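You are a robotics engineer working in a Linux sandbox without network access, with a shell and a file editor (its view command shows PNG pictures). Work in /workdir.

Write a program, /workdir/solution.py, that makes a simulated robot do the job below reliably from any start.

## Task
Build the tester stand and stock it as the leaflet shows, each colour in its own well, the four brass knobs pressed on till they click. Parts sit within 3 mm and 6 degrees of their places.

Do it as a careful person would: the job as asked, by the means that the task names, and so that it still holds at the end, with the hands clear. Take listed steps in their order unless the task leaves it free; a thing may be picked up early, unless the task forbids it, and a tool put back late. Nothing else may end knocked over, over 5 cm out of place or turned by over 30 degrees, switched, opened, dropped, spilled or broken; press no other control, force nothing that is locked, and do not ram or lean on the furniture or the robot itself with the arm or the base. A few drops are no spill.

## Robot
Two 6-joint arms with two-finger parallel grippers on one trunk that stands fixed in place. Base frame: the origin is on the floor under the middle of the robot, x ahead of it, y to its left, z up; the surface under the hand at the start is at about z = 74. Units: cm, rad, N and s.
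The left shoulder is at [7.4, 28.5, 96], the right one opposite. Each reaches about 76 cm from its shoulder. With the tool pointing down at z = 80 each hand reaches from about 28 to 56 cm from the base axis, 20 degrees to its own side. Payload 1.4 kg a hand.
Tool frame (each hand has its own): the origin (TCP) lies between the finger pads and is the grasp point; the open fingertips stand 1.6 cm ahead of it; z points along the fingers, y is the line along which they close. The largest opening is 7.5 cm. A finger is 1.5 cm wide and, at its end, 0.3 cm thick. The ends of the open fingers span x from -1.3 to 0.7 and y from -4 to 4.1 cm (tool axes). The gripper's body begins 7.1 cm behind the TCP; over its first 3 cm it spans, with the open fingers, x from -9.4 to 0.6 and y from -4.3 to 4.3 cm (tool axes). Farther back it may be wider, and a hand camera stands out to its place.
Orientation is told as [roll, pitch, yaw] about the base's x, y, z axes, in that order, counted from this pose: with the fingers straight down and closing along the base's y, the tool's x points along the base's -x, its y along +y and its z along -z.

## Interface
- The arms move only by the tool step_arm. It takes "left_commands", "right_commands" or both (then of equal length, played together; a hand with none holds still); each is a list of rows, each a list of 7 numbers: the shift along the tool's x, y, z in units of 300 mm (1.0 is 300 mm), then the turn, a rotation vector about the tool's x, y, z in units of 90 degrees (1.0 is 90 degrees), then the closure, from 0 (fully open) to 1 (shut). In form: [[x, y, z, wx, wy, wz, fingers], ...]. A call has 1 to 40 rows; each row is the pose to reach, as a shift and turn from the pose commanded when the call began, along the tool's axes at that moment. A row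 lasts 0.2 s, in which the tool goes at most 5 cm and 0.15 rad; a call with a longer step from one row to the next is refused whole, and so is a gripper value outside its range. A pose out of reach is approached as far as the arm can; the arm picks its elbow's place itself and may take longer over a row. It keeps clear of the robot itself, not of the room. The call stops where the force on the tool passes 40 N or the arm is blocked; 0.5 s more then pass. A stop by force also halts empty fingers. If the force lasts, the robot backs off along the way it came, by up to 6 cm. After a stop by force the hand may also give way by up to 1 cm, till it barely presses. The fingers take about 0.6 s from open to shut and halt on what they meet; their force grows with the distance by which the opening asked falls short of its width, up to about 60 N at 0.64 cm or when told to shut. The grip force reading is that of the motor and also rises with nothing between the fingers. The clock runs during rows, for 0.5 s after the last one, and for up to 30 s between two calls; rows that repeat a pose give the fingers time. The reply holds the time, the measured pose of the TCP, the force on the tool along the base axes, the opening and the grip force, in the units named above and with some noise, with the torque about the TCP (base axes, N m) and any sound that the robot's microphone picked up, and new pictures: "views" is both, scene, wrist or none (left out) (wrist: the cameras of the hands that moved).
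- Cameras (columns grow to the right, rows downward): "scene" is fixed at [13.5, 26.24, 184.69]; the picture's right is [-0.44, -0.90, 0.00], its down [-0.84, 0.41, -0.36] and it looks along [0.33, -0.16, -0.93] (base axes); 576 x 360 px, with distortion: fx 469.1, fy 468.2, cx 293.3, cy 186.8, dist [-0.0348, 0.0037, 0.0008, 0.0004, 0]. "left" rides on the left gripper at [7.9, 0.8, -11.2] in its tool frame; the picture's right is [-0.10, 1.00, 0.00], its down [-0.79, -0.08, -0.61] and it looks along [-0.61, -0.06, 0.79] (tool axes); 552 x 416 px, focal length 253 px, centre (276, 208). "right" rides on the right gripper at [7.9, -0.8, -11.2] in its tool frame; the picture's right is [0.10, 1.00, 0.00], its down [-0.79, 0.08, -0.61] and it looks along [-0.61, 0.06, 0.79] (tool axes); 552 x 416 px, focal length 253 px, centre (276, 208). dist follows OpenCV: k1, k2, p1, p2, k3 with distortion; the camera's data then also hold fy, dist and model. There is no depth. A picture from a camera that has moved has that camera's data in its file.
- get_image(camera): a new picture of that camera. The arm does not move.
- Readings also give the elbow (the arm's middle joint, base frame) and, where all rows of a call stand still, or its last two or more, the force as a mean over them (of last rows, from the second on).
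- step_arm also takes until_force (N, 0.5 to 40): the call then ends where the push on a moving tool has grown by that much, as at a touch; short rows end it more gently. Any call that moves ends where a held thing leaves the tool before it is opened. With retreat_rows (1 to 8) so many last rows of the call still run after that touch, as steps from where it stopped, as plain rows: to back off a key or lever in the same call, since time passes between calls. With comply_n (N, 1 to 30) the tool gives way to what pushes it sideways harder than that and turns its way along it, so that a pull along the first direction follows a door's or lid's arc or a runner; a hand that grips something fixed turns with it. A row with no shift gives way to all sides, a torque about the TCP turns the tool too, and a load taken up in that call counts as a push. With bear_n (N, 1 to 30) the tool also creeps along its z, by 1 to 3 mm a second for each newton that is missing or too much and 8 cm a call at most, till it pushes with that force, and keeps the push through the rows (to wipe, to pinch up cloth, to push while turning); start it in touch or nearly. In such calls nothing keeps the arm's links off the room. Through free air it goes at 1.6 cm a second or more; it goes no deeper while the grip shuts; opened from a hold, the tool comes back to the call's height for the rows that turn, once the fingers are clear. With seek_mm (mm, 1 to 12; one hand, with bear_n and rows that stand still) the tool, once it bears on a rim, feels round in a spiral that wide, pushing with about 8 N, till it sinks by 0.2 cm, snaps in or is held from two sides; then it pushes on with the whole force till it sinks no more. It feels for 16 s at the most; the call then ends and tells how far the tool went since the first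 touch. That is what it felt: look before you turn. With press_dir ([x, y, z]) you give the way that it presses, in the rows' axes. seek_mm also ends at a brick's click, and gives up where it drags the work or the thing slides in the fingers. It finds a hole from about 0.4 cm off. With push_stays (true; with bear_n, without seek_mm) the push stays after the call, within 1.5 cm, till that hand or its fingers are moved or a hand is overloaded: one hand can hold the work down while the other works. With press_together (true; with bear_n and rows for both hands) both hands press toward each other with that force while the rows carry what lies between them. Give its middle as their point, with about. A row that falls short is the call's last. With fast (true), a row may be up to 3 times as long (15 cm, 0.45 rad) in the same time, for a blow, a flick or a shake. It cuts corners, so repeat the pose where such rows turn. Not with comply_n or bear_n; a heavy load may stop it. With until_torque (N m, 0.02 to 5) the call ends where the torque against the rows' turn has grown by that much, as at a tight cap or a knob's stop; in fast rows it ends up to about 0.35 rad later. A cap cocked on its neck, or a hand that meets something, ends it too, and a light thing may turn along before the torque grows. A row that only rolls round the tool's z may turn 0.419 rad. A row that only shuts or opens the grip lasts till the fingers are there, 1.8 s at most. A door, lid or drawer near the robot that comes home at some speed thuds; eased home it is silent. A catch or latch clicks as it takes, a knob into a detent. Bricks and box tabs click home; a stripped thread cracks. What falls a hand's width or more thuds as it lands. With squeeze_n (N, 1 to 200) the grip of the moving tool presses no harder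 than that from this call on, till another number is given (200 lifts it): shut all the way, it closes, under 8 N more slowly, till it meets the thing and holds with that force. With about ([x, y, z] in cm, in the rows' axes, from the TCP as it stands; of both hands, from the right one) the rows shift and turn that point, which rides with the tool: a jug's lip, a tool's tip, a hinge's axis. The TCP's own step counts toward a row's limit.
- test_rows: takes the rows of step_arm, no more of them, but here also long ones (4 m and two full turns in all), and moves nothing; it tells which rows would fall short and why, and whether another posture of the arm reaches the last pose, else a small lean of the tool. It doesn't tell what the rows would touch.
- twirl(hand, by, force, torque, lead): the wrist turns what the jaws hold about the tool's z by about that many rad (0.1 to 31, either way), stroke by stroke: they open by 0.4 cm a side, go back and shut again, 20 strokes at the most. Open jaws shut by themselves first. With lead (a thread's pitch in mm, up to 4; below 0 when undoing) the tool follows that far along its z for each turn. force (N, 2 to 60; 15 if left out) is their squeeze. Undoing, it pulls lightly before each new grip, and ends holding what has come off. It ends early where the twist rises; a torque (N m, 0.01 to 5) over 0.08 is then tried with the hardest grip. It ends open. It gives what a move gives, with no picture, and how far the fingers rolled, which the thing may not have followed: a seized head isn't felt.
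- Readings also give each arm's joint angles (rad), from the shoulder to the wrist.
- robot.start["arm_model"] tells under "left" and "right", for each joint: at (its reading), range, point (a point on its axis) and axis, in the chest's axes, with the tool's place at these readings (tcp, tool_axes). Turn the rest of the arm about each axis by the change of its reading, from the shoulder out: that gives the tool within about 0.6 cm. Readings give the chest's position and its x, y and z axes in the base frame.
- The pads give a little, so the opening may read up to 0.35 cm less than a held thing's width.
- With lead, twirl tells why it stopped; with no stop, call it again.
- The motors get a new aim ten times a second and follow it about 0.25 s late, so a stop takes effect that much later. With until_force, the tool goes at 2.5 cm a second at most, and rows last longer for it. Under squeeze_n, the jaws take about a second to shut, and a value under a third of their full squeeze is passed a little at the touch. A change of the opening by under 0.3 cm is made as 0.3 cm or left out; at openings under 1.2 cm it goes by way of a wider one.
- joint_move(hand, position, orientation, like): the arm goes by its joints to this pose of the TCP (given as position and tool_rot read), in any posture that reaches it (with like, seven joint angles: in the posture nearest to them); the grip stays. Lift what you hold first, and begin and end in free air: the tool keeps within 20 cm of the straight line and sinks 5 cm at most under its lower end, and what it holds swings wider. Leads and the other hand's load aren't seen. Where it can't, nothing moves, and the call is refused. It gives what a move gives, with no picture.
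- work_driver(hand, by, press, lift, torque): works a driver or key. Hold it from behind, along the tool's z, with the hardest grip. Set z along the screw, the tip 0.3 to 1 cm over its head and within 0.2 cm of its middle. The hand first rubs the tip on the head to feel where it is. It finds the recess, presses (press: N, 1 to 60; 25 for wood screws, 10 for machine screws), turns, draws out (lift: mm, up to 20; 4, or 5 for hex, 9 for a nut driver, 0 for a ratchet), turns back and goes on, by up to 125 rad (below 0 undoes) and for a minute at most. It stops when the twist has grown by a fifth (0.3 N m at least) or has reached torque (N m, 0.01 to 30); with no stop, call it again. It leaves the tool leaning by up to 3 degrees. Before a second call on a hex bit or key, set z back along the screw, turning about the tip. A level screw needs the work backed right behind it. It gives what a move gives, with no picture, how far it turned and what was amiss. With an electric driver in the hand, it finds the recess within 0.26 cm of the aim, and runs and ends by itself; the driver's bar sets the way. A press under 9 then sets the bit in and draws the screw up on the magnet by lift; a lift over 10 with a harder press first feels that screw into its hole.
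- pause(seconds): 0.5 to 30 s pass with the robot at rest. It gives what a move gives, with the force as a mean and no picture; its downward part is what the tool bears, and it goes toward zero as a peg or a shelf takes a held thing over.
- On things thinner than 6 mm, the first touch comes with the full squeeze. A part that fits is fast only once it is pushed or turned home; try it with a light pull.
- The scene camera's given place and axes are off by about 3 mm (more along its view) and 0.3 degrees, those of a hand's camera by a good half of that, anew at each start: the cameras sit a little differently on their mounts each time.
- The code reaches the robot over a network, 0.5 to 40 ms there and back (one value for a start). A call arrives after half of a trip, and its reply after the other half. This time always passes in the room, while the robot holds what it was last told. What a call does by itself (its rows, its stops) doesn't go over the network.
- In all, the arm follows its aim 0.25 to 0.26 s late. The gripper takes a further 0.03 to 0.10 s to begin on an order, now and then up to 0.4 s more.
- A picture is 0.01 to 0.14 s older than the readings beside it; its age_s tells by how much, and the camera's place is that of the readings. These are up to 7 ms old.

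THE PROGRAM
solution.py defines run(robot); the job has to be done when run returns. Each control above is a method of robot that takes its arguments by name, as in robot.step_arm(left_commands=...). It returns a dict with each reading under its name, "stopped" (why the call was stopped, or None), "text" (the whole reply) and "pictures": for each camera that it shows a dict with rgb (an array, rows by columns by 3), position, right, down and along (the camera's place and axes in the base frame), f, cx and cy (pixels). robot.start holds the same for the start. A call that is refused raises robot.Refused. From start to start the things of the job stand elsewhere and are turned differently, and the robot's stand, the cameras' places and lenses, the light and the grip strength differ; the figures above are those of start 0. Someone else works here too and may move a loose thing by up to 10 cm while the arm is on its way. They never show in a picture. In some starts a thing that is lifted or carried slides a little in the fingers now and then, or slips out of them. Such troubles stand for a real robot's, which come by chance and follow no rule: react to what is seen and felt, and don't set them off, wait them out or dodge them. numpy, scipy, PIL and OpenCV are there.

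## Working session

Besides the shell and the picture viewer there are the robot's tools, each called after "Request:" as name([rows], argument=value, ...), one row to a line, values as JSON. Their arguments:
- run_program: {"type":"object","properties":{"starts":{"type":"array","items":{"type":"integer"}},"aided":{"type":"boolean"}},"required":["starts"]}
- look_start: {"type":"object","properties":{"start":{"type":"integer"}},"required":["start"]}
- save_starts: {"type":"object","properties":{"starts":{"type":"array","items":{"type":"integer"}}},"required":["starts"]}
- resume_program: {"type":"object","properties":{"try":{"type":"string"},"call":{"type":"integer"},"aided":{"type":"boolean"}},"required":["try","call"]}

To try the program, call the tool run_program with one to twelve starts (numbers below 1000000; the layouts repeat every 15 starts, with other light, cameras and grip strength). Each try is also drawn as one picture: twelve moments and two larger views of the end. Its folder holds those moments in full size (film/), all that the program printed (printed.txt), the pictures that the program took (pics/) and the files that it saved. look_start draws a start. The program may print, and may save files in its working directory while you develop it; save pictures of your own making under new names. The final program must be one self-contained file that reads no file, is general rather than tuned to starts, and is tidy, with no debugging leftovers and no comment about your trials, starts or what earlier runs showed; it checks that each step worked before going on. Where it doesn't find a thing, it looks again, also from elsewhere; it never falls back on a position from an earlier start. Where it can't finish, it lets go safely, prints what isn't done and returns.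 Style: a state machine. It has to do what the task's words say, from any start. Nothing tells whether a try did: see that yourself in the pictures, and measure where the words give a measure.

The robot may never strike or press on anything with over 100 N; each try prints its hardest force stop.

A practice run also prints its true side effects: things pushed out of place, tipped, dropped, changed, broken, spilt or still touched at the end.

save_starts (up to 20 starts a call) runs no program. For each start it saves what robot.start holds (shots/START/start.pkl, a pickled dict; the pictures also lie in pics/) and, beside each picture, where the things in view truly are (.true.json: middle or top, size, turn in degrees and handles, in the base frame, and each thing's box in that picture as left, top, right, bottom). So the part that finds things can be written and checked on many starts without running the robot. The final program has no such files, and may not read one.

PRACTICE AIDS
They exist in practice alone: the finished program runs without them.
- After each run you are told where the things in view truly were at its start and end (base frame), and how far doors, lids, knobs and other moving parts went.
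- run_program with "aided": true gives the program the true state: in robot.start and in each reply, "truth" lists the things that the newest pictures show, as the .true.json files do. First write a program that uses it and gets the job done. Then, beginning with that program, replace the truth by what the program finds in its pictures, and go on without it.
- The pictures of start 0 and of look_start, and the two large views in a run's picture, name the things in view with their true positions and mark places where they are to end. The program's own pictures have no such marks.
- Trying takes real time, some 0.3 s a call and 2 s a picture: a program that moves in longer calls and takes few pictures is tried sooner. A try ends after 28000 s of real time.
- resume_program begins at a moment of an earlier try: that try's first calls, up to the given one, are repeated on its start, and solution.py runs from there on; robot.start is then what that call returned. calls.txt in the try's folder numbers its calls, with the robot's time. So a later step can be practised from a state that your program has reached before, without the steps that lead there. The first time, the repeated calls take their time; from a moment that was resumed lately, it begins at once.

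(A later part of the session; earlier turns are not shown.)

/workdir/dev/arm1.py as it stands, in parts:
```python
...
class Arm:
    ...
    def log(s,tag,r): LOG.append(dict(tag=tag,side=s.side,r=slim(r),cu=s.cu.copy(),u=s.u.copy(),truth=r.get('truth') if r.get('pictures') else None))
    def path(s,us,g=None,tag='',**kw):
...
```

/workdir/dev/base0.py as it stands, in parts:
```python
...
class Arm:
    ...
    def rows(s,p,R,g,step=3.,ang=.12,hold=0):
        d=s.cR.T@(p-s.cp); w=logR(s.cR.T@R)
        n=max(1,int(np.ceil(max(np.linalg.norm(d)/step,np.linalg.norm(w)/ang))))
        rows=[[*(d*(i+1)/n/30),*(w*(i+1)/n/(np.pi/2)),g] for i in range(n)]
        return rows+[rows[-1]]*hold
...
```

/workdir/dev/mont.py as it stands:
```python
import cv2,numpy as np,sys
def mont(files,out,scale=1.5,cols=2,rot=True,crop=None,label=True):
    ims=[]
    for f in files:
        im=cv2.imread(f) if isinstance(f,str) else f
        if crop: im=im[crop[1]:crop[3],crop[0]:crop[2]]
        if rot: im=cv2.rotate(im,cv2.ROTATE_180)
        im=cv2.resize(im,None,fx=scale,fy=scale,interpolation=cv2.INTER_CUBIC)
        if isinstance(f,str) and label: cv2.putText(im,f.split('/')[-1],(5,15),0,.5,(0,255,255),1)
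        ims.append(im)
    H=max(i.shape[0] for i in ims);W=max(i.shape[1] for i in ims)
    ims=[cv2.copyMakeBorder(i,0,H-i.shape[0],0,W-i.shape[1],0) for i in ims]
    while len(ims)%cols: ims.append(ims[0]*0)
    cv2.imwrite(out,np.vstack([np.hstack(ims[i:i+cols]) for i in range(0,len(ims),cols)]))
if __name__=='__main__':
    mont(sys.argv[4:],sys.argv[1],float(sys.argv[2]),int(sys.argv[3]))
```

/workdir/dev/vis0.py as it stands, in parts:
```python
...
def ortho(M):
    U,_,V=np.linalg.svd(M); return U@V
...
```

```bash
cd /workdir
cat > src/10_geom.py <<'E'
import cv2
import numpy as np
from scipy.spatial.transform import Rotation

TABLE = 74.0
UP = np.array([0.0, 0.0, 1.0])
rad = np.radians
norm = np.linalg.norm


# ---------------------------------------------------------------- rigid motions

def rot_x(a):
    c, s = np.cos(a), np.sin(a)
    return np.array([[1, 0, 0], [0, c, -s], [0, s, c]])


def rot_y(a):
    c, s = np.cos(a), np.sin(a)
    return np.array([[c, 0, s], [0, 1, 0], [-s, 0, c]])


def rot_z(a):
    c, s = np.cos(a), np.sin(a)
    return np.array([[c, -s, 0], [s, c, 0], [0, 0, 1]])


def rot(vector):
    return cv2.Rodrigues(np.asarray(vector, float))[0]


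def rotvec(R):
    return Rotation.from_matrix(R).as_rotvec()


def frame(R=None, p=(0, 0, 0)):
    T = np.eye(4)
    T[:3, 3] = p
    if R is not None:
        T[:3, :3] = R
    return T


def shift(x=0.0, y=0.0, z=0.0):
    return frame(p=(x, y, z))


def flat(x, y, yaw=0.0, z=TABLE):
    return frame(rot_z(yaw), (x, y, z))


def inv(T):
    return frame(T[:3, :3].T, -T[:3, :3].T @ T[:3, 3])


def apply(T, points):
    return np.asarray(points, float) @ T[:3, :3].T + T[:3, 3]


def twist(x):
    """The motion made of a shift x[:3] and a rotation vector x[3:]."""
    return frame(rot(x[3:]), x[:3])


def untwist(T):
    return np.r_[T[:3, 3], rotvec(T[:3, :3])]


def skew(v):
    return np.array([[0, -v[2], v[1]], [v[2], 0, -v[0]], [-v[1], v[0], 0]])


def adjoint(T):
    """Carries a small twist from T's own axes into its parent's."""
    A = np.zeros((6, 6))
    A[:3, :3] = A[3:, 3:] = T[:3, :3]
    A[:3, 3:] = skew(T[:3, 3]) @ T[:3, :3]
    return A


def yaw_of(T):
    return np.arctan2(T[1, 0], T[0, 0])


def tilt_of(T):
    return np.arccos(np.clip(T[2, 2], -1, 1))


def wrap(a):
    return (a + np.pi) % (2 * np.pi) - np.pi
E
cat > tmp/gr.py <<'E'
import sys;sys.path.insert(0,'dev')
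import pickle,cv2,numpy as np
from mont import mont
LOG=pickle.load(open('runs/005_start0/log.pkl','rb'))
out=[]
for k in (35,83):
    im=cv2.cvtColor(LOG[k]['r']['pictures']['left']['rgb'],cv2.COLOR_RGB2BGR); im=(255*(im/255.)**.6).astype(np.uint8)
    im=cv2.resize(im[140:,60:500],None,fx=3,fy=3,interpolation=cv2.INTER_CUBIC)
    for x in range(60,500,20): cv2.line(im,((x-60)*3+1,0),((x-60)*3+1,6),(0,255,255)); cv2.putText(im,str(x),((x-60)*3-10,18),0,.4,(0,255,255))
    for y in range(160,416,20): cv2.line(im,(0,(y-140)*3+1),(6,(y-140)*3+1),(0,255,255)); cv2.putText(im,str(y),(8,(y-140)*3+5),0,.4,(0,255,255))
    out.append(im); print(LOG[k]['r']['left_width'])
cv2.imwrite('tmp/a.png',np.vstack(out))
E
python3 tmp/gr.py
```

```text
7.49
0.0
```

View /workdir/tmp/a.png

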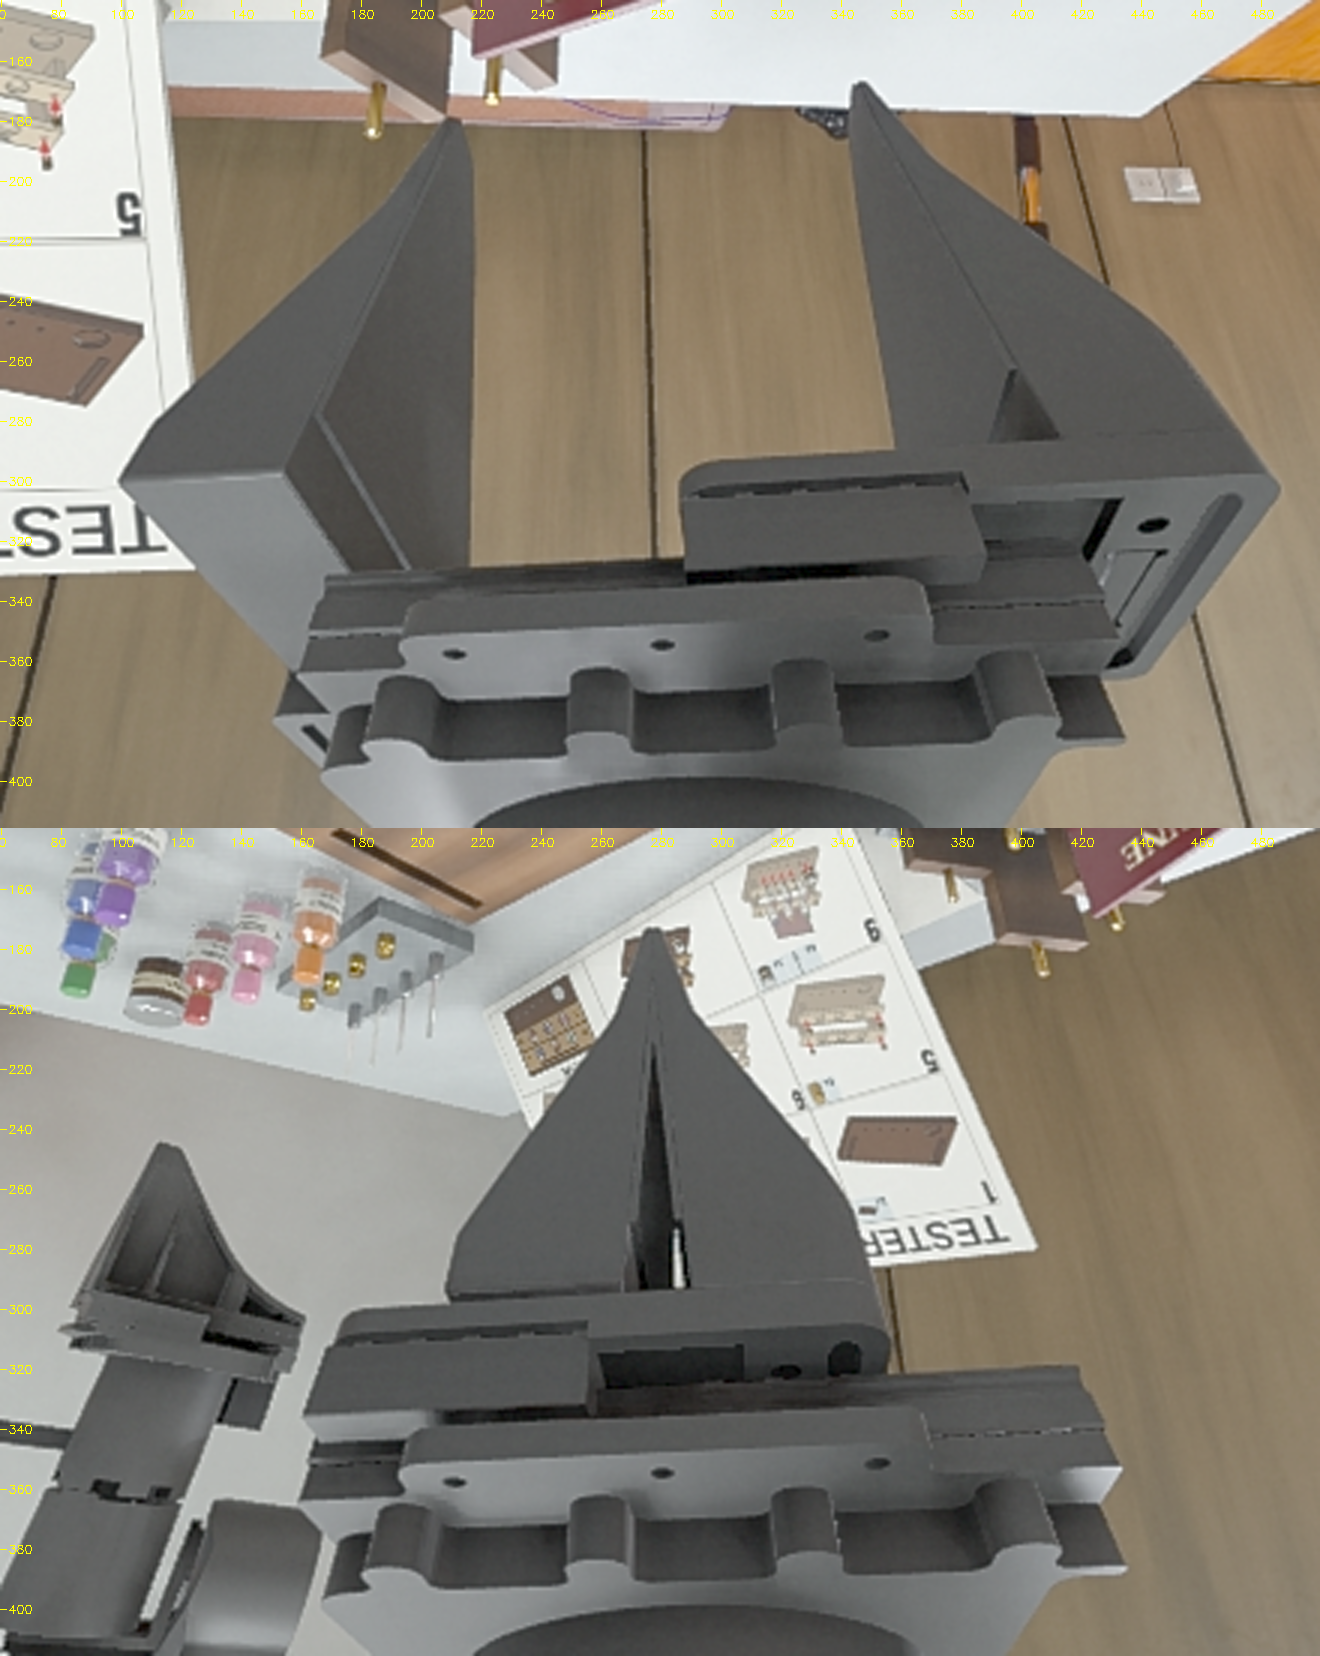

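```bash
cd /workdir; cat > tmp/tri.py <<'E'
import sys;sys.path.insert(0,'dev')
from vis0 import *
C=np.array([7.9,.78,-11.25]);M=ortho(np.array([[-0.096,0.995,0.001],[-0.786,-0.076,-0.613],[-0.610,-0.059,0.790]]).T)
def ray(u,v): d=M@[(u-275.5)/253.3,(v-207.5)/253.3,1]; return d/np.linalg.norm(d)
def tri(a,b,s):
    d1,d2=ray(*a),ray(*b); o1=C-[0,s*3.745,0]; t=np.linalg.lstsq(np.c_[d1,-d2],C-o1,rcond=None)[0]; return (o1+t[0]*d1+C+t[1]*d2)/2,np.linalg.norm(o1+t[0]*d1-C-t[1]*d2).round(2)
for n,a,b,s in [('tip+',(346.5,167),(278.5,173),1),('kink+',(372,193),(291,201),1),('o2+',(447,250),(340,260),1),('corner+',(486,302),(356,310),1),('slide+',(286,302),(170,313),1),('slide2',(288,329),(160,335),1),('hole',(444,314),(322,321),1),
 ('tip-',(210,179),(276,173),-1),('kink-',(187,207),(265,203),-1),('o2-',(112,279),(211,276),-1),('corner-',(99,300),(208,294),-1),('in-',(154,297),(268,292),-1)]:
    print(n,*tri(a,b,s))
def on(u,v,ax,val): d=ray(u,v); return C+d*(val-C[ax])/d[ax]
print('pad far edge +',on(343,170,1,3.75),on(343,180,1,3.75),on(345,200,1,3.75),on(358,289,1,3.75))
print('pad far edge -',on(213,180,1,-3.75),on(216,192,1,-3.75),on(217,220,1,-3.75),on(216,328,1,-3.75))
print('pad near',on(203,195,1,-3.75),on(165,277,1,-3.9))
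for uv in[(168,332),(419,319),(151,380),(434,386),(167,397)]: print(uv,on(*uv,2,-7.5),on(*uv,2,-8.5))
E
python3 tmp/tri.py; python3 - <<'E'
import sys;sys.path.insert(0,'/workdir/dev')
import pickle,cv2,numpy as np
LOG=pickle.load(open('/workdir/runs/005_start0/log.pkl','rb'))
im=cv2.cvtColor(LOG[78]['r']['pictures']['left']['rgb'],cv2.COLOR_RGB2BGR); im=(255*(im/255.)**.5).astype(np.uint8)
a=cv2.resize(cv2.rotate(im[150:340,200:360],1),None,fx=4,fy=4,interpolation=cv2.INTER_CUBIC)
im=cv2.imread('/workdir/shots/10/pics/000_scene.png'); im=(255*(im/255.)**.5).astype(np.uint8)
b=cv2.resize(im[20:210,270:460],None,fx=4,fy=4,interpolation=cv2.INTER_CUBIC)
cv2.imwrite('/workdir/tmp/a.png',np.hstack([a,b]))
E
```

```text
tip+ [0.79  0.254 1.084] 0.02
kink+ [ 0.842  0.821 -1.638] 0.08
o2+ [ 0.664  2.405 -5.162] 0.11
corner+ [ 0.625  2.499 -7.116] 0.04
slide+ [ 0.642 -3.331 -6.845] 0.14
slide2 [ 0.781 -3.299 -7.69 ] 0.0
hole [ 0.039  1.498 -7.1  ] 0.03
tip- [0.806 0.118 1.038] 0.03
kink- [ 0.908 -0.397 -1.714] 0.1
o2- [ 0.641 -2.262 -5.507] 0.11
corner- [ 0.82  -2.129 -6.429] 0.01
in- [ 0.924 -0.136 -6.527] 0.04
pad far edge + [0.795 3.75  0.801] [0.265 3.75  0.633] [-0.533  3.75  -0.136] [-3.146  3.75  -3.928]
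pad far edge - [ 0.25  -3.75   1.825] [-0.57  -3.75   1.741] [-1.792 -3.75   0.497] [-5.336 -3.75  -4.392]
pad near [ 0.665 -3.75  -0.339] [ 0.766 -3.9   -5.594]
(168, 332) [ 0.562 -3.204 -7.5  ] [ 2.518 -2.142 -8.5  ]
(419, 319) [ 0.617  4.176 -7.5  ] [ 2.559  3.27  -8.5  ]
(151, 380) [-3.165 -5.265 -7.5  ] [-0.215 -3.653 -8.5  ]
(434, 386) [-4.916  6.12  -7.5  ] [-1.498  4.696 -8.5  ]
(167, 397) [-5.206 -5.361 -7.5  ] [-1.711 -3.723 -8.5  ]
```

View /workdir/tmp/a.png

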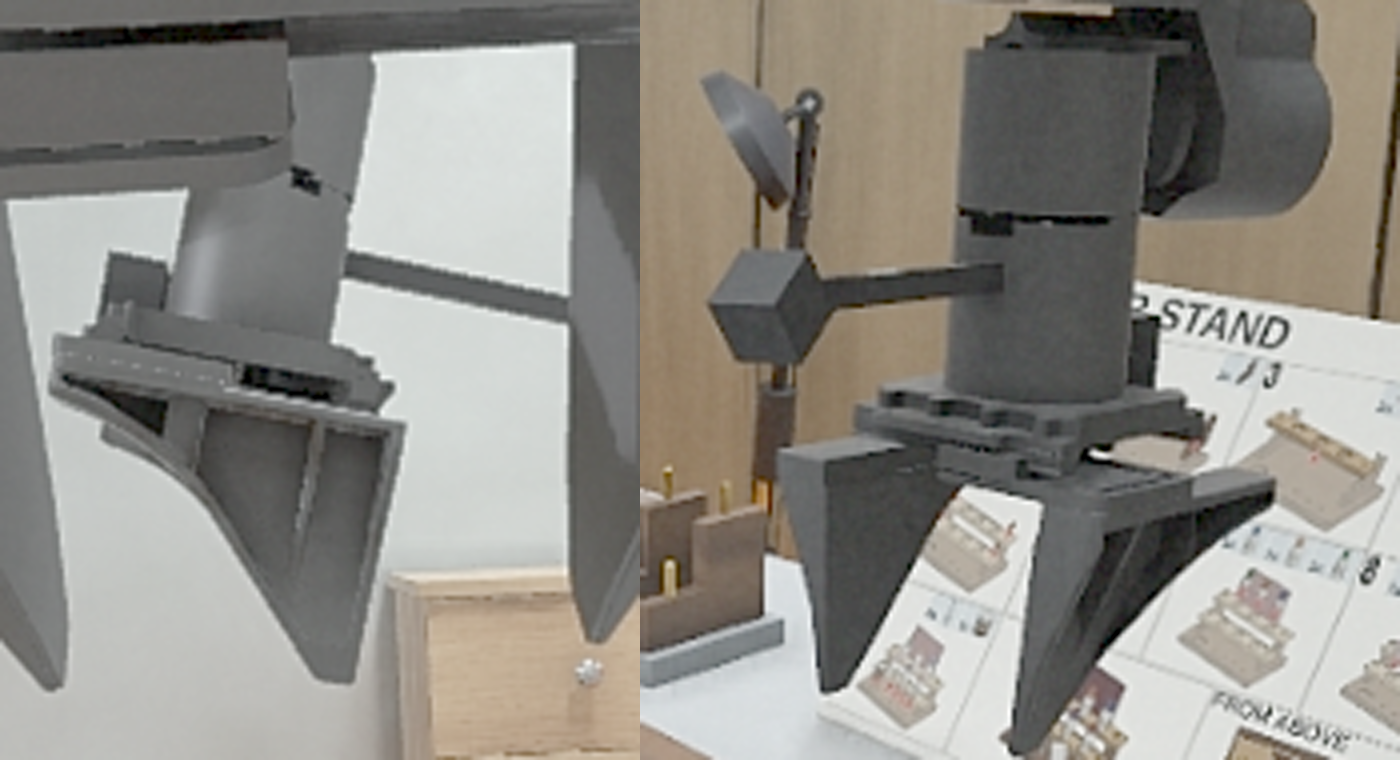

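```bash
cd /workdir; cat > src/20_kin.py <<'E'


# ---------------------------------------------------------------- arm kinematics
# Joints: swing, shoulder, elbow, wrist pitch, wrist bend, roll; the same signs on both arms.

TOOL_DOWN = np.diag([-1.0, 1.0, -1.0])
SHOULDER = {"left": np.array([6.0, 30.0, 96.0]), "right": np.array([6.0, -30.0, 96.0])}
MIRROR = {"left": 1.0, "right": -1.0}
UPPER_ARM, FOREARM, WRIST_LINK = 26.4, np.array([24.5, 0.0, 6.0]), 7.4
WRIST_IN_TOOL = np.array([-4.4, 0.0, -16.63])
JOINT_LOW = np.array([-2.5, -1.535, 0.245, -1.535, -1.535, -2.059])
JOINT_HIGH = np.array([2.5, 2.059, 3.054, 1.535, 1.535, 2.059])


def linkage(side, q):
    """The tool's pose, and each joint's point and axis."""
    R1 = rot_z(q[0])
    R2 = R1 @ rot_y(q[1])
    R3 = R2 @ rot_y(q[2] - np.pi / 2)
    R4 = R3 @ rot_y(q[3] - np.pi / 2)
    R5 = R4 @ rot_x(-q[4])
    R6 = R5 @ rot_z(-q[5]) @ TOOL_DOWN
    shoulder = SHOULDER[side] + 2.0 * R1[:, 0]
    elbow = shoulder + UPPER_ARM * R2[:, 2]
    pitch = elbow + R3 @ FOREARM
    wrist = pitch - WRIST_LINK * R4[:, 2]
    points = np.array([SHOULDER[side], shoulder, elbow, pitch, wrist, wrist])
    axes = np.array([UP, R1[:, 1], R1[:, 1], R1[:, 1], -R4[:, 0], -R5[:, 2]])
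    return frame(R6, wrist - R6 @ WRIST_IN_TOOL), points, axes


def forward(side, q):
    return linkage(side, q)[0]


def jacobian(side, q, point):
    """How a point that rides on the tool shifts (rows 0 to 2) and turns (3 to 5) with each joint."""
    _, points, axes = linkage(side, q)
    return np.vstack([np.cross(axes, point - points).T, axes.T])


def inverse(side, T):
    """The joints for a tool pose, and how many cm the arm could stretch beyond it."""
    wrist = apply(T, WRIST_IN_TOOL) - SHOULDER[side]
    swing = np.arctan2(wrist[1], wrist[0])
    along = rot_z(-swing) @ T[:3, 2]
    bend = -np.arcsin(np.clip(along[1], -1, 1))
    lean = np.arctan2(-along[0], -along[2])
    out = np.hypot(wrist[0], wrist[1]) - 2.0 + WRIST_LINK * np.sin(lean)
    up = wrist[2] + WRIST_LINK * np.cos(lean)
    span, forearm = np.hypot(out, up), norm(FOREARM)
    fold = np.arccos(np.clip((span ** 2 - UPPER_ARM ** 2 - forearm ** 2) / (2 * UPPER_ARM * forearm), -1, 1))
    elbow = fold + np.arctan2(FOREARM[2], FOREARM[0])
    shoulder = np.arctan2(out, up) - np.arctan2(forearm * np.sin(fold), UPPER_ARM + forearm * np.cos(fold))
    rest = (rot_z(swing) @ rot_y(lean) @ rot_x(-bend)).T @ T[:3, :3] @ TOOL_DOWN
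    q = np.array([swing, shoulder, elbow, lean - shoulder - elbow + np.pi, bend, -np.arctan2(rest[1, 0], rest[0, 0])])
    return q, UPPER_ARM + forearm - span


def tool_pose(position, yaw=0.0, pitch=0.0, roll=0.0):
    """Fingers down, then leant forward by pitch and turned to face yaw."""
    return frame(rot_z(yaw) @ rot_y(-pitch) @ rot_x(roll) @ TOOL_DOWN, position)
E
cat > src/30_shapes.py <<'E'


# ---------------------------------------------------------------- shapes of the things

def line(a, b, step=0.5):
    """Samples along a straight edge: rows of point and direction."""
    a, b = np.array(a, float), np.array(b, float)
    length = norm(b - a)
    trim = min(0.2, length / 3)
    at = np.linspace(trim, length - trim, max(2, int(length / step)))
    along = (b - a) / length
    return np.hstack([a + at[:, None] * along, np.tile(along, (len(at), 1))])


def outline(corners, step=0.5):
    return np.vstack([line(a, b, step) for a, b in zip(corners, corners[1:] + corners[:1])])


def oblong(x, y, z, half_x, half_y, step=0.5):
    return outline([(x + i * half_x, y + j * half_y, z) for i, j in ((-1, -1), (1, -1), (1, 1), (-1, 1))], step)


def ring(x, y, z, radius, count=20):
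    a = np.arange(count) * 2 * np.pi / count
    return np.c_[x + radius * np.cos(a), y + radius * np.sin(a), z + 0 * a, -np.sin(a), np.cos(a), 0 * a]


def block(half_x, half_y, height, step=0.5):
    uprights = [line((i * half_x, j * half_y, 0), (i * half_x, j * half_y, height), step) for i in (-1, 1) for j in (-1, 1)]
    return np.vstack([oblong(0, 0, z, half_x, half_y, step) for z in (0, height)] + uprights)


class Shape:
    """Edges to look for, and solids that hide and obstruct, about the middle of a thing's underside.

    boxes: (x0, y0, z0, x1, y1, z1). rods: upright cylinders (x, y, radius, z0, z1).
    flanks: stretches of rod (the same five numbers) whose two sides show as edges.
    """

    def __init__(self, edges=(), boxes=(), rods=(), flanks=()):
        self.edges = np.vstack(edges) if len(edges) else np.zeros((0, 6))
        self.boxes = np.array(boxes, float).reshape(-1, 6)
        self.rods = np.array(rods, float).reshape(-1, 5)
        self.flanks = np.array(flanks, float).reshape(-1, 5)

    def edges_from(self, eye):
        found = [self.edges]
        for x, y, radius, z0, z1 in self.flanks:
            to_eye = eye[:2] - (x, y)
            turn = np.arccos(min(1.0, radius / norm(to_eye)))
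            for a in np.arctan2(to_eye[1], to_eye[0]) + np.array([turn, -turn]):
                px, py = x + radius * np.cos(a), y + radius * np.sin(a)
                found.append(line((px, py, z0 - 0.1), (px, py, z1 + 0.1), 0.15))
        return np.vstack(found)

    def hides(self, points, eye, inset=0.03):
        ray = points - eye
        ray[np.abs(ray) < 1e-9] = 1e-9
        hidden = np.zeros(len(points), bool)
        for box in self.boxes:
            a, b = (box[:3] + inset - eye) / ray, (box[3:] - inset - eye) / ray
            enter, leave = np.minimum(a, b).max(1), np.maximum(a, b).min(1)
            hidden |= (enter < leave) & (enter < 1) & (leave > 0)
        for x, y, radius, z0, z1 in self.rods:
            start = eye[:2] - (x, y)
            a, b = (ray[:, :2] ** 2).sum(1), ray[:, :2] @ start
            root = np.sqrt(np.maximum(b * b - a * (start @ start - (radius - inset) ** 2), 0))
            low, high = (z0 + inset - eye[2]) / ray[:, 2], (z1 - inset - eye[2]) / ray[:, 2]
            enter = np.maximum((-b - root) / a, np.minimum(low, high))
            leave = np.minimum((-b + root) / a, np.maximum(low, high))
            hidden |= (enter < leave) & (enter < 1) & (leave > 0)
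        return hidden

    def distance(self, points):
        """How far each point is from the solids; below zero inside."""
        least = np.full(len(points), np.inf)
        for box in self.boxes:
            gap = np.maximum(box[:3] - points, points - box[3:])
            least = np.minimum(least, norm(np.maximum(gap, 0), axis=1) + np.minimum(gap.max(1), 0))
        for x, y, radius, z0, z1 in self.rods:
            gap = np.c_[norm(points[:, :2] - (x, y), axis=1) - radius, np.maximum(z0 - points[:, 2], points[:, 2] - z1)]
            least = np.minimum(least, norm(np.maximum(gap, 0), axis=1) + np.minimum(gap.max(1), 0))
        return least


def slab(half_x, half_y, height):
    return -half_x, -half_y, 0, half_x, half_y, height

E
cat > src/32_parts.py <<'E'

BASE_TOP = 2.4
SLOT_X, SLOT_Y = 3.0, 12.5
FRONT_ROW_X, JAR_Y, HOLDER_YS = -6.6, 9.0, (2.0, -2.0, -6.0, -10.0)
BASE = Shape([block(9.8, 15.0, BASE_TOP), ring(FRONT_ROW_X, JAR_Y, BASE_TOP - 0.05, 2.2, 24)]
             + [oblong(SLOT_X, y, BASE_TOP - 0.05, 5.6, 0.69) for y in (SLOT_Y, -SLOT_Y)]
             + [ring(FRONT_ROW_X, y, BASE_TOP - 0.08, 0.34, 8) for y in HOLDER_YS],
             [slab(9.8, 15.0, BASE_TOP)])
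E
cat > src/40_vision.py <<'E'


# ---------------------------------------------------------------- pictures

CAMERA_PLACE = np.array([7.9, 0.8, -11.2])
CAMERA_AXES = np.array([[-0.096, 0.9954, 0.001], [-0.786, -0.076, -0.6135], [-0.6107, -0.059, 0.7897]])
FINGER = np.array([(0.65, 0.0, 1.3), (0.65, 0.3, 1.3), (-0.7, 0.0, 1.5), (-0.7, 0.3, 1.5), (0.65, 0.7, -1.6), (-3.1, 0.0, -1.6),
                   (0.65, 2.4, -5.2), (-5.2, 0.0, -3.9), (0.65, 2.4, -7.1), (0.65, 0.0, -7.1), (-5.2, 0.0, -7.1)])


def nominal_mount(side):
    m = MIRROR[side]
    axes = CAMERA_AXES * [1, m, 1] * np.array([m, 1, 1])[:, None]
    return frame(Rotation.from_matrix(axes.T).as_matrix(), CAMERA_PLACE * [1, m, 1])


class Picture:
    """A hand camera's picture with the best guess of the camera's pose and that guess's covariance."""

    def __init__(self, data, pose, covariance):
        self.rgb = np.ascontiguousarray(data["rgb"])
        self.focal = data["f"]
        self.centre = np.array([data["cx"] - 0.5, data["cy"] - 0.5])
        self.pose, self.covariance = pose, covariance
        self.size = np.array(self.rgb.shape[1::-1])
        self.blocked = np.zeros(self.rgb.shape[:2], np.uint8)
        white = np.percentile(self.rgb[:self.size[1] // 2:4, ::4], 90, axis=(0, 1))
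        self.colour = self.rgb.astype(np.float32) / white.astype(np.float32)
        self.smooth = cv2.GaussianBlur(self.colour ** 0.8, (0, 0), 0.6)
        self.responses = {}

    def pixels(self, in_camera):
        return in_camera[..., :2] / np.maximum(in_camera[..., 2:], 0.5) * self.focal + self.centre

    def block_out(self, in_camera, margin):
        hull = cv2.convexHull(np.clip(self.pixels(in_camera), -5000, 5000).round().astype(np.int32))
        cv2.fillConvexPoly(self.blocked, hull, 1)
        cv2.polylines(self.blocked, [hull], True, 1, 2 * margin + 1)

    def block_gripper(self, mount, width, side):
        to_camera = inv(mount)
        for sign in (1, -1):
            finger = (FINGER + [0, width / 2, 0]) * [1, sign, 1]
            for part in (finger[:6], finger[4:]):
                self.block_out(apply(to_camera, part), 4)
        body = [(0.7, y, z) for y in (-6.5, 6.5) for z in (-6.7, -11.0)]
        self.block_out(apply(to_camera, body), 4)

    def shows(self, pixels):
        inside = ((pixels > 3) & (pixels < self.size - 4)).all(-1)
        index = np.clip(pixels.round().astype(int), 0, self.size - 1)
        return inside & (self.blocked[index[..., 1], index[..., 0]] == 0)

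    def response(self, reach):
        """For eight directions, the strength of the best edge across it within reach pixels."""
        if reach not in self.responses:
            gx, gy = (cv2.Sobel(self.smooth, cv2.CV_32F, *order) / 8 for order in ((1, 0), (0, 1)))
            xx, xy, yy = (gx * gx).sum(2), (gx * gy).sum(2), (gy * gy).sum(2)
            strength = np.minimum(np.sqrt(xx + yy) / 0.08, 1) * (self.blocked == 0)
            direction = np.arctan2(2 * xy, xx - yy)
            disc = cv2.getStructuringElement(cv2.MORPH_ELLIPSE, (2 * reach + 1, 2 * reach + 1))
            maps = [strength * np.maximum(np.cos(direction - k * np.pi / 4), 0) ** 2 for k in range(8)]
            self.responses[reach] = np.array([cv2.GaussianBlur(cv2.dilate(m, disc), (0, 0), reach / 2) for m in maps])
        return self.responses[reach]

    def nearest_edges(self, pixels, normals, reach):
        """Along each normal, the offset of the likeliest edge within reach pixels, and how clear it is (0 to 1)."""
        offsets = np.arange(-reach - 1.5, reach + 1.6, 0.5)
        tangents = normals[:, ::-1] * (1, -1)
        profile = 0
        for aside in (-1, 0, 1):
            at = (pixels[:, None] + offsets[:, None] * normals[:, None] + aside * tangents[:, None]).astype(np.float32)
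            profile = profile + cv2.remap(self.smooth, at[..., 0], at[..., 1], cv2.INTER_LINEAR, borderMode=cv2.BORDER_REPLICATE) / 3
        slope = norm(profile[:, 2:] - profile[:, :-2], axis=2)
        before, here, after, offsets = slope[:, :-2], slope[:, 1:-1], slope[:, 2:], offsets[2:-2]
        merit = np.sqrt(here) * ((here >= before) & (here >= after)) * np.exp(-0.5 * (offsets / reach) ** 2)
        best = np.arange(len(pixels)), merit.argmax(1)
        fine = 0.25 * (before[best] - after[best]) / np.minimum(before[best] - 2 * here[best] + after[best], -1e-9)
        clarity = np.clip((here[best] - 0.015) / 0.06, 0, 1) * (merit[best] > 0)
        return offsets[best[1]] + np.clip(fine, -0.5, 0.5), clarity


class Fit:
    """Matches the edges of things that move as one to a picture.

    The unknowns are a twist of the camera and a twist of the first thing, each in its own axes,
    and each is held to zero by its covariance.
    """

    def __init__(self, picture, group, covariance, others=(), camera_covariance=None):
        self.picture = picture
        self.origin = group[0].pose
        self.group = [(t.shape, inv(self.origin) @ t.pose) for t in group]
        self.solids = self.group + [(t.shape, inv(self.origin) @ t.pose) for t in others if t not in group]
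        self.prior = np.eye(12) * 1e-10
        self.prior[:6, :6] += picture.covariance if camera_covariance is None else camera_covariance
        self.prior[6:, 6:] += covariance
        self.guess = inv(picture.pose) @ self.origin
        self.x = np.zeros(12)
        self.spread = self.prior
        self.share = self.count = self.support = 0

    def relative(self, x):
        return inv(twist(x[:6])) @ self.guess @ twist(x[6:])

    def visible_edges(self, x):
        eye = inv(self.relative(x))[:3, 3]
        edges = []
        for shape, T in self.group:
            own = shape.edges_from(apply(inv(T), eye))
            edges.append(np.hstack([apply(T, own[:, :3]), own[:, 3:] @ T[:3, :3].T]))
        edges = np.vstack(edges)
        for shape, T in self.solids:
            back = inv(T)
            edges = edges[~shape.hides(apply(back, edges[:, :3]), apply(back, eye))]
        return edges

    def project(self, T, edges):
        points = apply(T, edges[:, :3])
        pixels = self.picture.pixels(points)
        along = self.picture.pixels(points + 0.01 * edges[:, 3:] @ T[:3, :3].T) - pixels
        along /= norm(along, axis=1, keepdims=True) + 1e-12
        return points, pixels, along[:, ::-1] * (-1, 1)

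    def refine(self, x, reaches, edges):
        picture, information = self.picture, np.linalg.inv(self.prior)
        spread, misses, clarity = self.prior, np.zeros(0), np.zeros(0)
        for reach in reaches:
            points, pixels, normals = self.project(self.relative(x), edges)
            seen = picture.shows(pixels) & (points[:, 2] > 1)
            if seen.sum() < 6:
                return x, spread, np.zeros(0), np.zeros(0)
            own, normals = edges[seen, :3], normals[seen]
            offsets, clarity = picture.nearest_edges(pixels[seen], normals, reach)
            targets = pixels[seen] + offsets[:, None] * normals
            for _ in range(4):
                T = self.relative(x)
                points = apply(T, own)
                misses = ((targets - picture.pixels(points)) * normals).sum(1)
                pull = np.c_[normals, -(normals * points[:, :2]).sum(1) / points[:, 2]] * picture.focal / points[:, 2:]
                own_pull = pull @ T[:3, :3]
                J = np.c_[-pull, -np.cross(points, pull), own_pull, np.cross(own, own_pull)]
                weights = clarity / (1 + (misses / (0.25 * reach)) ** 2) / (0.4 * reach) ** 2
                spread = np.linalg.inv(J.T @ (J * weights[:, None]) + information)
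                x = x + spread @ (J.T @ (weights * misses) - information @ x)
        return x, spread, misses, clarity

    def candidates(self, edges, draws, keep):
        """Random twists under which the edges fall best on edges of the picture."""
        edges = edges[::max(1, len(edges) // 120)]
        rng = np.random.default_rng(0)
        xs = rng.multivariate_normal(np.zeros(12), self.prior, draws, method="eigh")
        points, pixels, normals = self.project(self.guess, edges)
        own = edges[:, :3] + xs[:, None, 6:9] + np.cross(xs[:, None, 9:], edges[:, :3])
        moved = apply(self.guess, own)
        moved = moved - xs[:, None, :3] - np.cross(xs[:, None, 3:6], moved)
        at = self.picture.pixels(moved)
        seen = self.picture.shows(at)
        index = np.clip(at.round().astype(int), 0, self.picture.size - 1)
        bins = np.round(np.arctan2(normals[:, 1], normals[:, 0]) * 8 / np.pi).astype(int) % 8
        scores = np.where(seen, self.picture.response(3)[bins, index[..., 1], index[..., 0]] - 0.3, 0).sum(1)
        chosen = []
        for i in np.argsort(-scores)[:200]:
            if all(np.abs(at[i] - at[k]).mean() > 2.5 for k in chosen):
                chosen.append(i)
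            if len(chosen) == keep:
                break
        return xs[chosen]

    def run(self, search=0):
        """Fits, from the guess alone or also from the best of so many random twists."""
        edges = self.visible_edges(self.x)
        starts = [np.zeros(12)] + (list(self.candidates(edges, search, 6)) if search and len(edges) else [])
        information, best = np.linalg.inv(self.prior), -np.inf
        for x in starts:
            x, _, misses, clarity = self.refine(x, (7, 4, 2.5), edges)
            merit = (clarity * np.exp(-0.5 * (misses / 0.6) ** 2) - 0.25).sum() - 0.5 * x @ information @ x
            if merit > best:
                best, self.x = merit, x
        self.edges = self.visible_edges(self.x)
        self.x, self.spread, misses, clarity = self.refine(self.x, (2.5, 1.5, 1.5), self.edges)
        self.count = len(misses)
        self.support = int(((np.abs(misses) < 0.8) & (clarity > 0.1)).sum())
        self.share = self.support / max(self.count, 1)
        self.surprise = np.sqrt(self.x @ information @ self.x)
        self.camera, self.pose = self.picture.pose @ twist(self.x[:6]), self.origin @ twist(self.x[6:])
        return self


class Thing:
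    """A thing whose place is kept relative to what carries it."""

    def __init__(self, name, shape, place=None, carrier=None):
        self.name, self.shape, self.place, self.carrier = name, shape, place, carrier

    @property
    def pose(self):
        return self.place if self.carrier is None else self.carrier.pose @ self.place

    def move_to(self, pose):
        self.place = pose if self.carrier is None else inv(self.carrier.pose) @ pose

    def put_on(self, carrier, place=None):
        pose = self.pose
        self.carrier, self.place = carrier, place
        if place is None:
            self.move_to(pose)


def spreads(shifts, turns):
    """A twist's covariance from standard deviations in cm and degrees."""
    return np.diag(np.r_[np.broadcast_to(shifts, 3), rad(np.broadcast_to(turns, 3))] ** 2)
E
cat > dev/S.py <<'E'
import glob,sys,pickle,time
sys.path.insert(0,'/workdir/dev')
exec(compile(''.join(open(f).read() for f in sorted(glob.glob('/workdir/src/*.py'))),'all','exec'))
from mont import mont
np.set_printoptions(precision=2,suppress=True,linewidth=170)
def read_pose(r,side): return frame(Rotation.from_euler('xyz',r[side+'_tool_rot']).as_matrix()@TOOL_DOWN,r[side+'_position'])
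def cam_pose(d): return frame(Rotation.from_matrix(np.array([d['right'],d['down'],d['along']]).T).as_matrix(),d['position'])
def qcov(side,q,cam,sig):
    J=jacobian(side,q,cam[:3,3]); J=np.vstack([cam[:3,:3].T@J[:3],cam[:3,:3].T@J[3:]]); return J@np.diag(np.broadcast_to(sig,6)**2)@J.T
def draw(fits,k=2):
    pic=fits[0].picture; im=cv2.resize(cv2.cvtColor(pic.rgb,cv2.COLOR_RGB2BGR),None,fx=k,fy=k,interpolation=cv2.INTER_CUBIC)
    for f in fits:
        P,px,n=f.project(f.relative(f.x),f.edges); s=pic.shows(px)
        if not s.any(): continue
        o,c=pic.nearest_edges(px[s],n[s],1.5)
        for q,oo,cc in zip(px[s],o,c): cv2.circle(im,tuple(((q+.5)*k-.5).round().astype(int)),1,(0,255,0) if abs(oo)<.8 and cc>.1 else (0,0,255),-1)
    return im
def truth_pose(t,z=None): return flat(t['centre'][0],t['centre'][1],rad(t['yaw']+90),t['foot_top_z'][0] if z is None else z)
E
cat > tmp/cal1.py <<'E'
exec(open('dev/S.py').read())
OUT={}
for st in (0,1,2):
  LOG=pickle.load(open(f'runs/006_start{st}/log.pkl','rb'))
  B=truth_pose([t for t in json.load(open(f'shots/{st}/pics/000_scene.true.json'))['things'] if 'base' in t['name']][0]) if (json:=__import__('json')) else 0
  t0=time.time();rows=[]
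  for k,l in enumerate(LOG):
    if not l['r']['pictures']: continue
    side=l['side'];d=l['r']['pictures'][side];cam=cam_pose(d);T=read_pose(l['r'],side);q=inverse(side,T)[0]
    pic=Picture(d,cam,qcov(side,q,cam,[.01,.015,.02,.03,.03,.04])+spreads(.2,.3)); pic.block_gripper(nominal_mount(side),7.5,side)
    f=Fit(pic,[Thing('b',BASE,B)],spreads(0,0)).run(3000)
    rows.append(dict(k=k,tag=l['tag'],side=side,T=T,cam=cam,q=q,cu=l['cu'],true=f.camera,share=f.share,n=f.count,cov=f.spread[:6,:6],B=B,F=l['r'][side+'_contact_force'],M=l['r'][side+'_wrist_torque'],qr=l['r'][side+'_joint angles']))
  print(st,time.time()-t0,np.array([r['share'] for r in rows]))
  for side in('left','right'):
    print(np.mean([untwist(inv(nominal_mount(side))@inv(r['T'])@r['cam']) for r in rows if r['side']==side],0)*[1,1,1,1000,1000,1000],np.std([untwist(inv(nominal_mount(side))@inv(r['T'])@r['cam']) for r in rows if r['side']==side],0)*[1,1,1,1000,1000,1000])
  OUT[st]=rows
pickle.dump(OUT,open('tmp/cal.pkl','wb'))
E
python3 tmp/cal1.py
```

```text
0 13.88676381111145 [0.99 1.   0.99 0.99 1.   1.   0.81 1.   0.9  0.88 1.   1.   1.   1.   1.   1.   1.   1.   1.   1.   1.   1.   1.   1.   1.   1.   1.   1.   1.   0.97 1.   0.77 0.99
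 0.98 1.   0.82 1.   0.99 0.9  1.   1.   0.95 0.82 0.98 1.   1.   0.99 1.   0.96 1.   0.99 1.   1.   1.   0.95 0.99 1.   0.96 0.94 0.83 0.96 0.99 1.   0.96 0.93 0.97
 0.99 0.99 1.   1.   1.   0.99 1.   0.99 0.99 0.99 1.   1.   1.   0.99]
[-0.09 -0.01 -0.14  0.89 -1.15  1.48] [0.04 0.03 0.04 0.67 0.67 0.67]
[ 0.01  0.03 -0.03  1.26 -0.68 -1.79] [0.02 0.02 0.02 0.82 0.65 0.5 ]
1 19.00556182861328 [0.99 0.99 0.99 1.   0.99 0.78 0.99 0.86 0.76 0.82 0.98 0.98 0.98 0.98 0.98 0.98 0.98 0.98 0.98 0.98 0.98 0.98 0.98 0.98 0.97 0.96 0.95 0.97 0.98 0.99 0.79 1.   0.95
 0.82 0.94 0.94 1.   0.99 0.99 0.99 0.99 0.97 0.98 0.98 1.   0.88 1.   0.98 0.97 0.85 1.   0.88 0.85 0.98 0.8  1.   0.99 0.9  0.97 0.84 0.89 1.   1.   1.   1.   1.
 1.   1.   0.99 0.99 1.   1.   0.99 0.99 1.   1.   1.   1.   1.   1.  ]
[-0.16  0.03 -0.09  1.08  0.87  2.32] [0.03 0.03 0.03 0.74 0.65 0.6 ]
[ 0.01 -0.01 -0.03  0.24  0.79 -2.52] [0.02 0.02 0.02 0.78 0.74 0.65]
2 16.50972867012024 [0.95 1.   1.   0.99 0.99 1.   1.   1.   1.   0.99 0.99 0.99 0.99 1.   0.99 0.99 0.99 0.99 0.99 0.99 0.99 0.99 0.99 0.99 0.99 0.99 0.99 0.99 0.99 0.84 0.96 1.   0.94
 0.79 0.85 0.85 0.87 1.   0.99 0.95 0.92 0.99 0.71 0.94 0.99 0.76 0.8  0.94 1.   0.82 0.98 0.99 0.88 0.86 0.81 1.   0.94 0.99 0.83 0.91 1.   0.84 0.88 0.85 0.82 0.86
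 0.84 0.86 0.84 0.84 0.81 0.82 0.84 0.85 0.85 0.9  0.87 0.81 0.83 0.86]
[-0.02 -0.03 -0.14  3.54 -0.57  2.01] [0.05 0.02 0.01 0.53 0.73 0.83]
[ 0.01  0.03 -0.04  1.76  1.14  0.16] [0.02 0.02 0.01 0.93 0.79 0.61]
```

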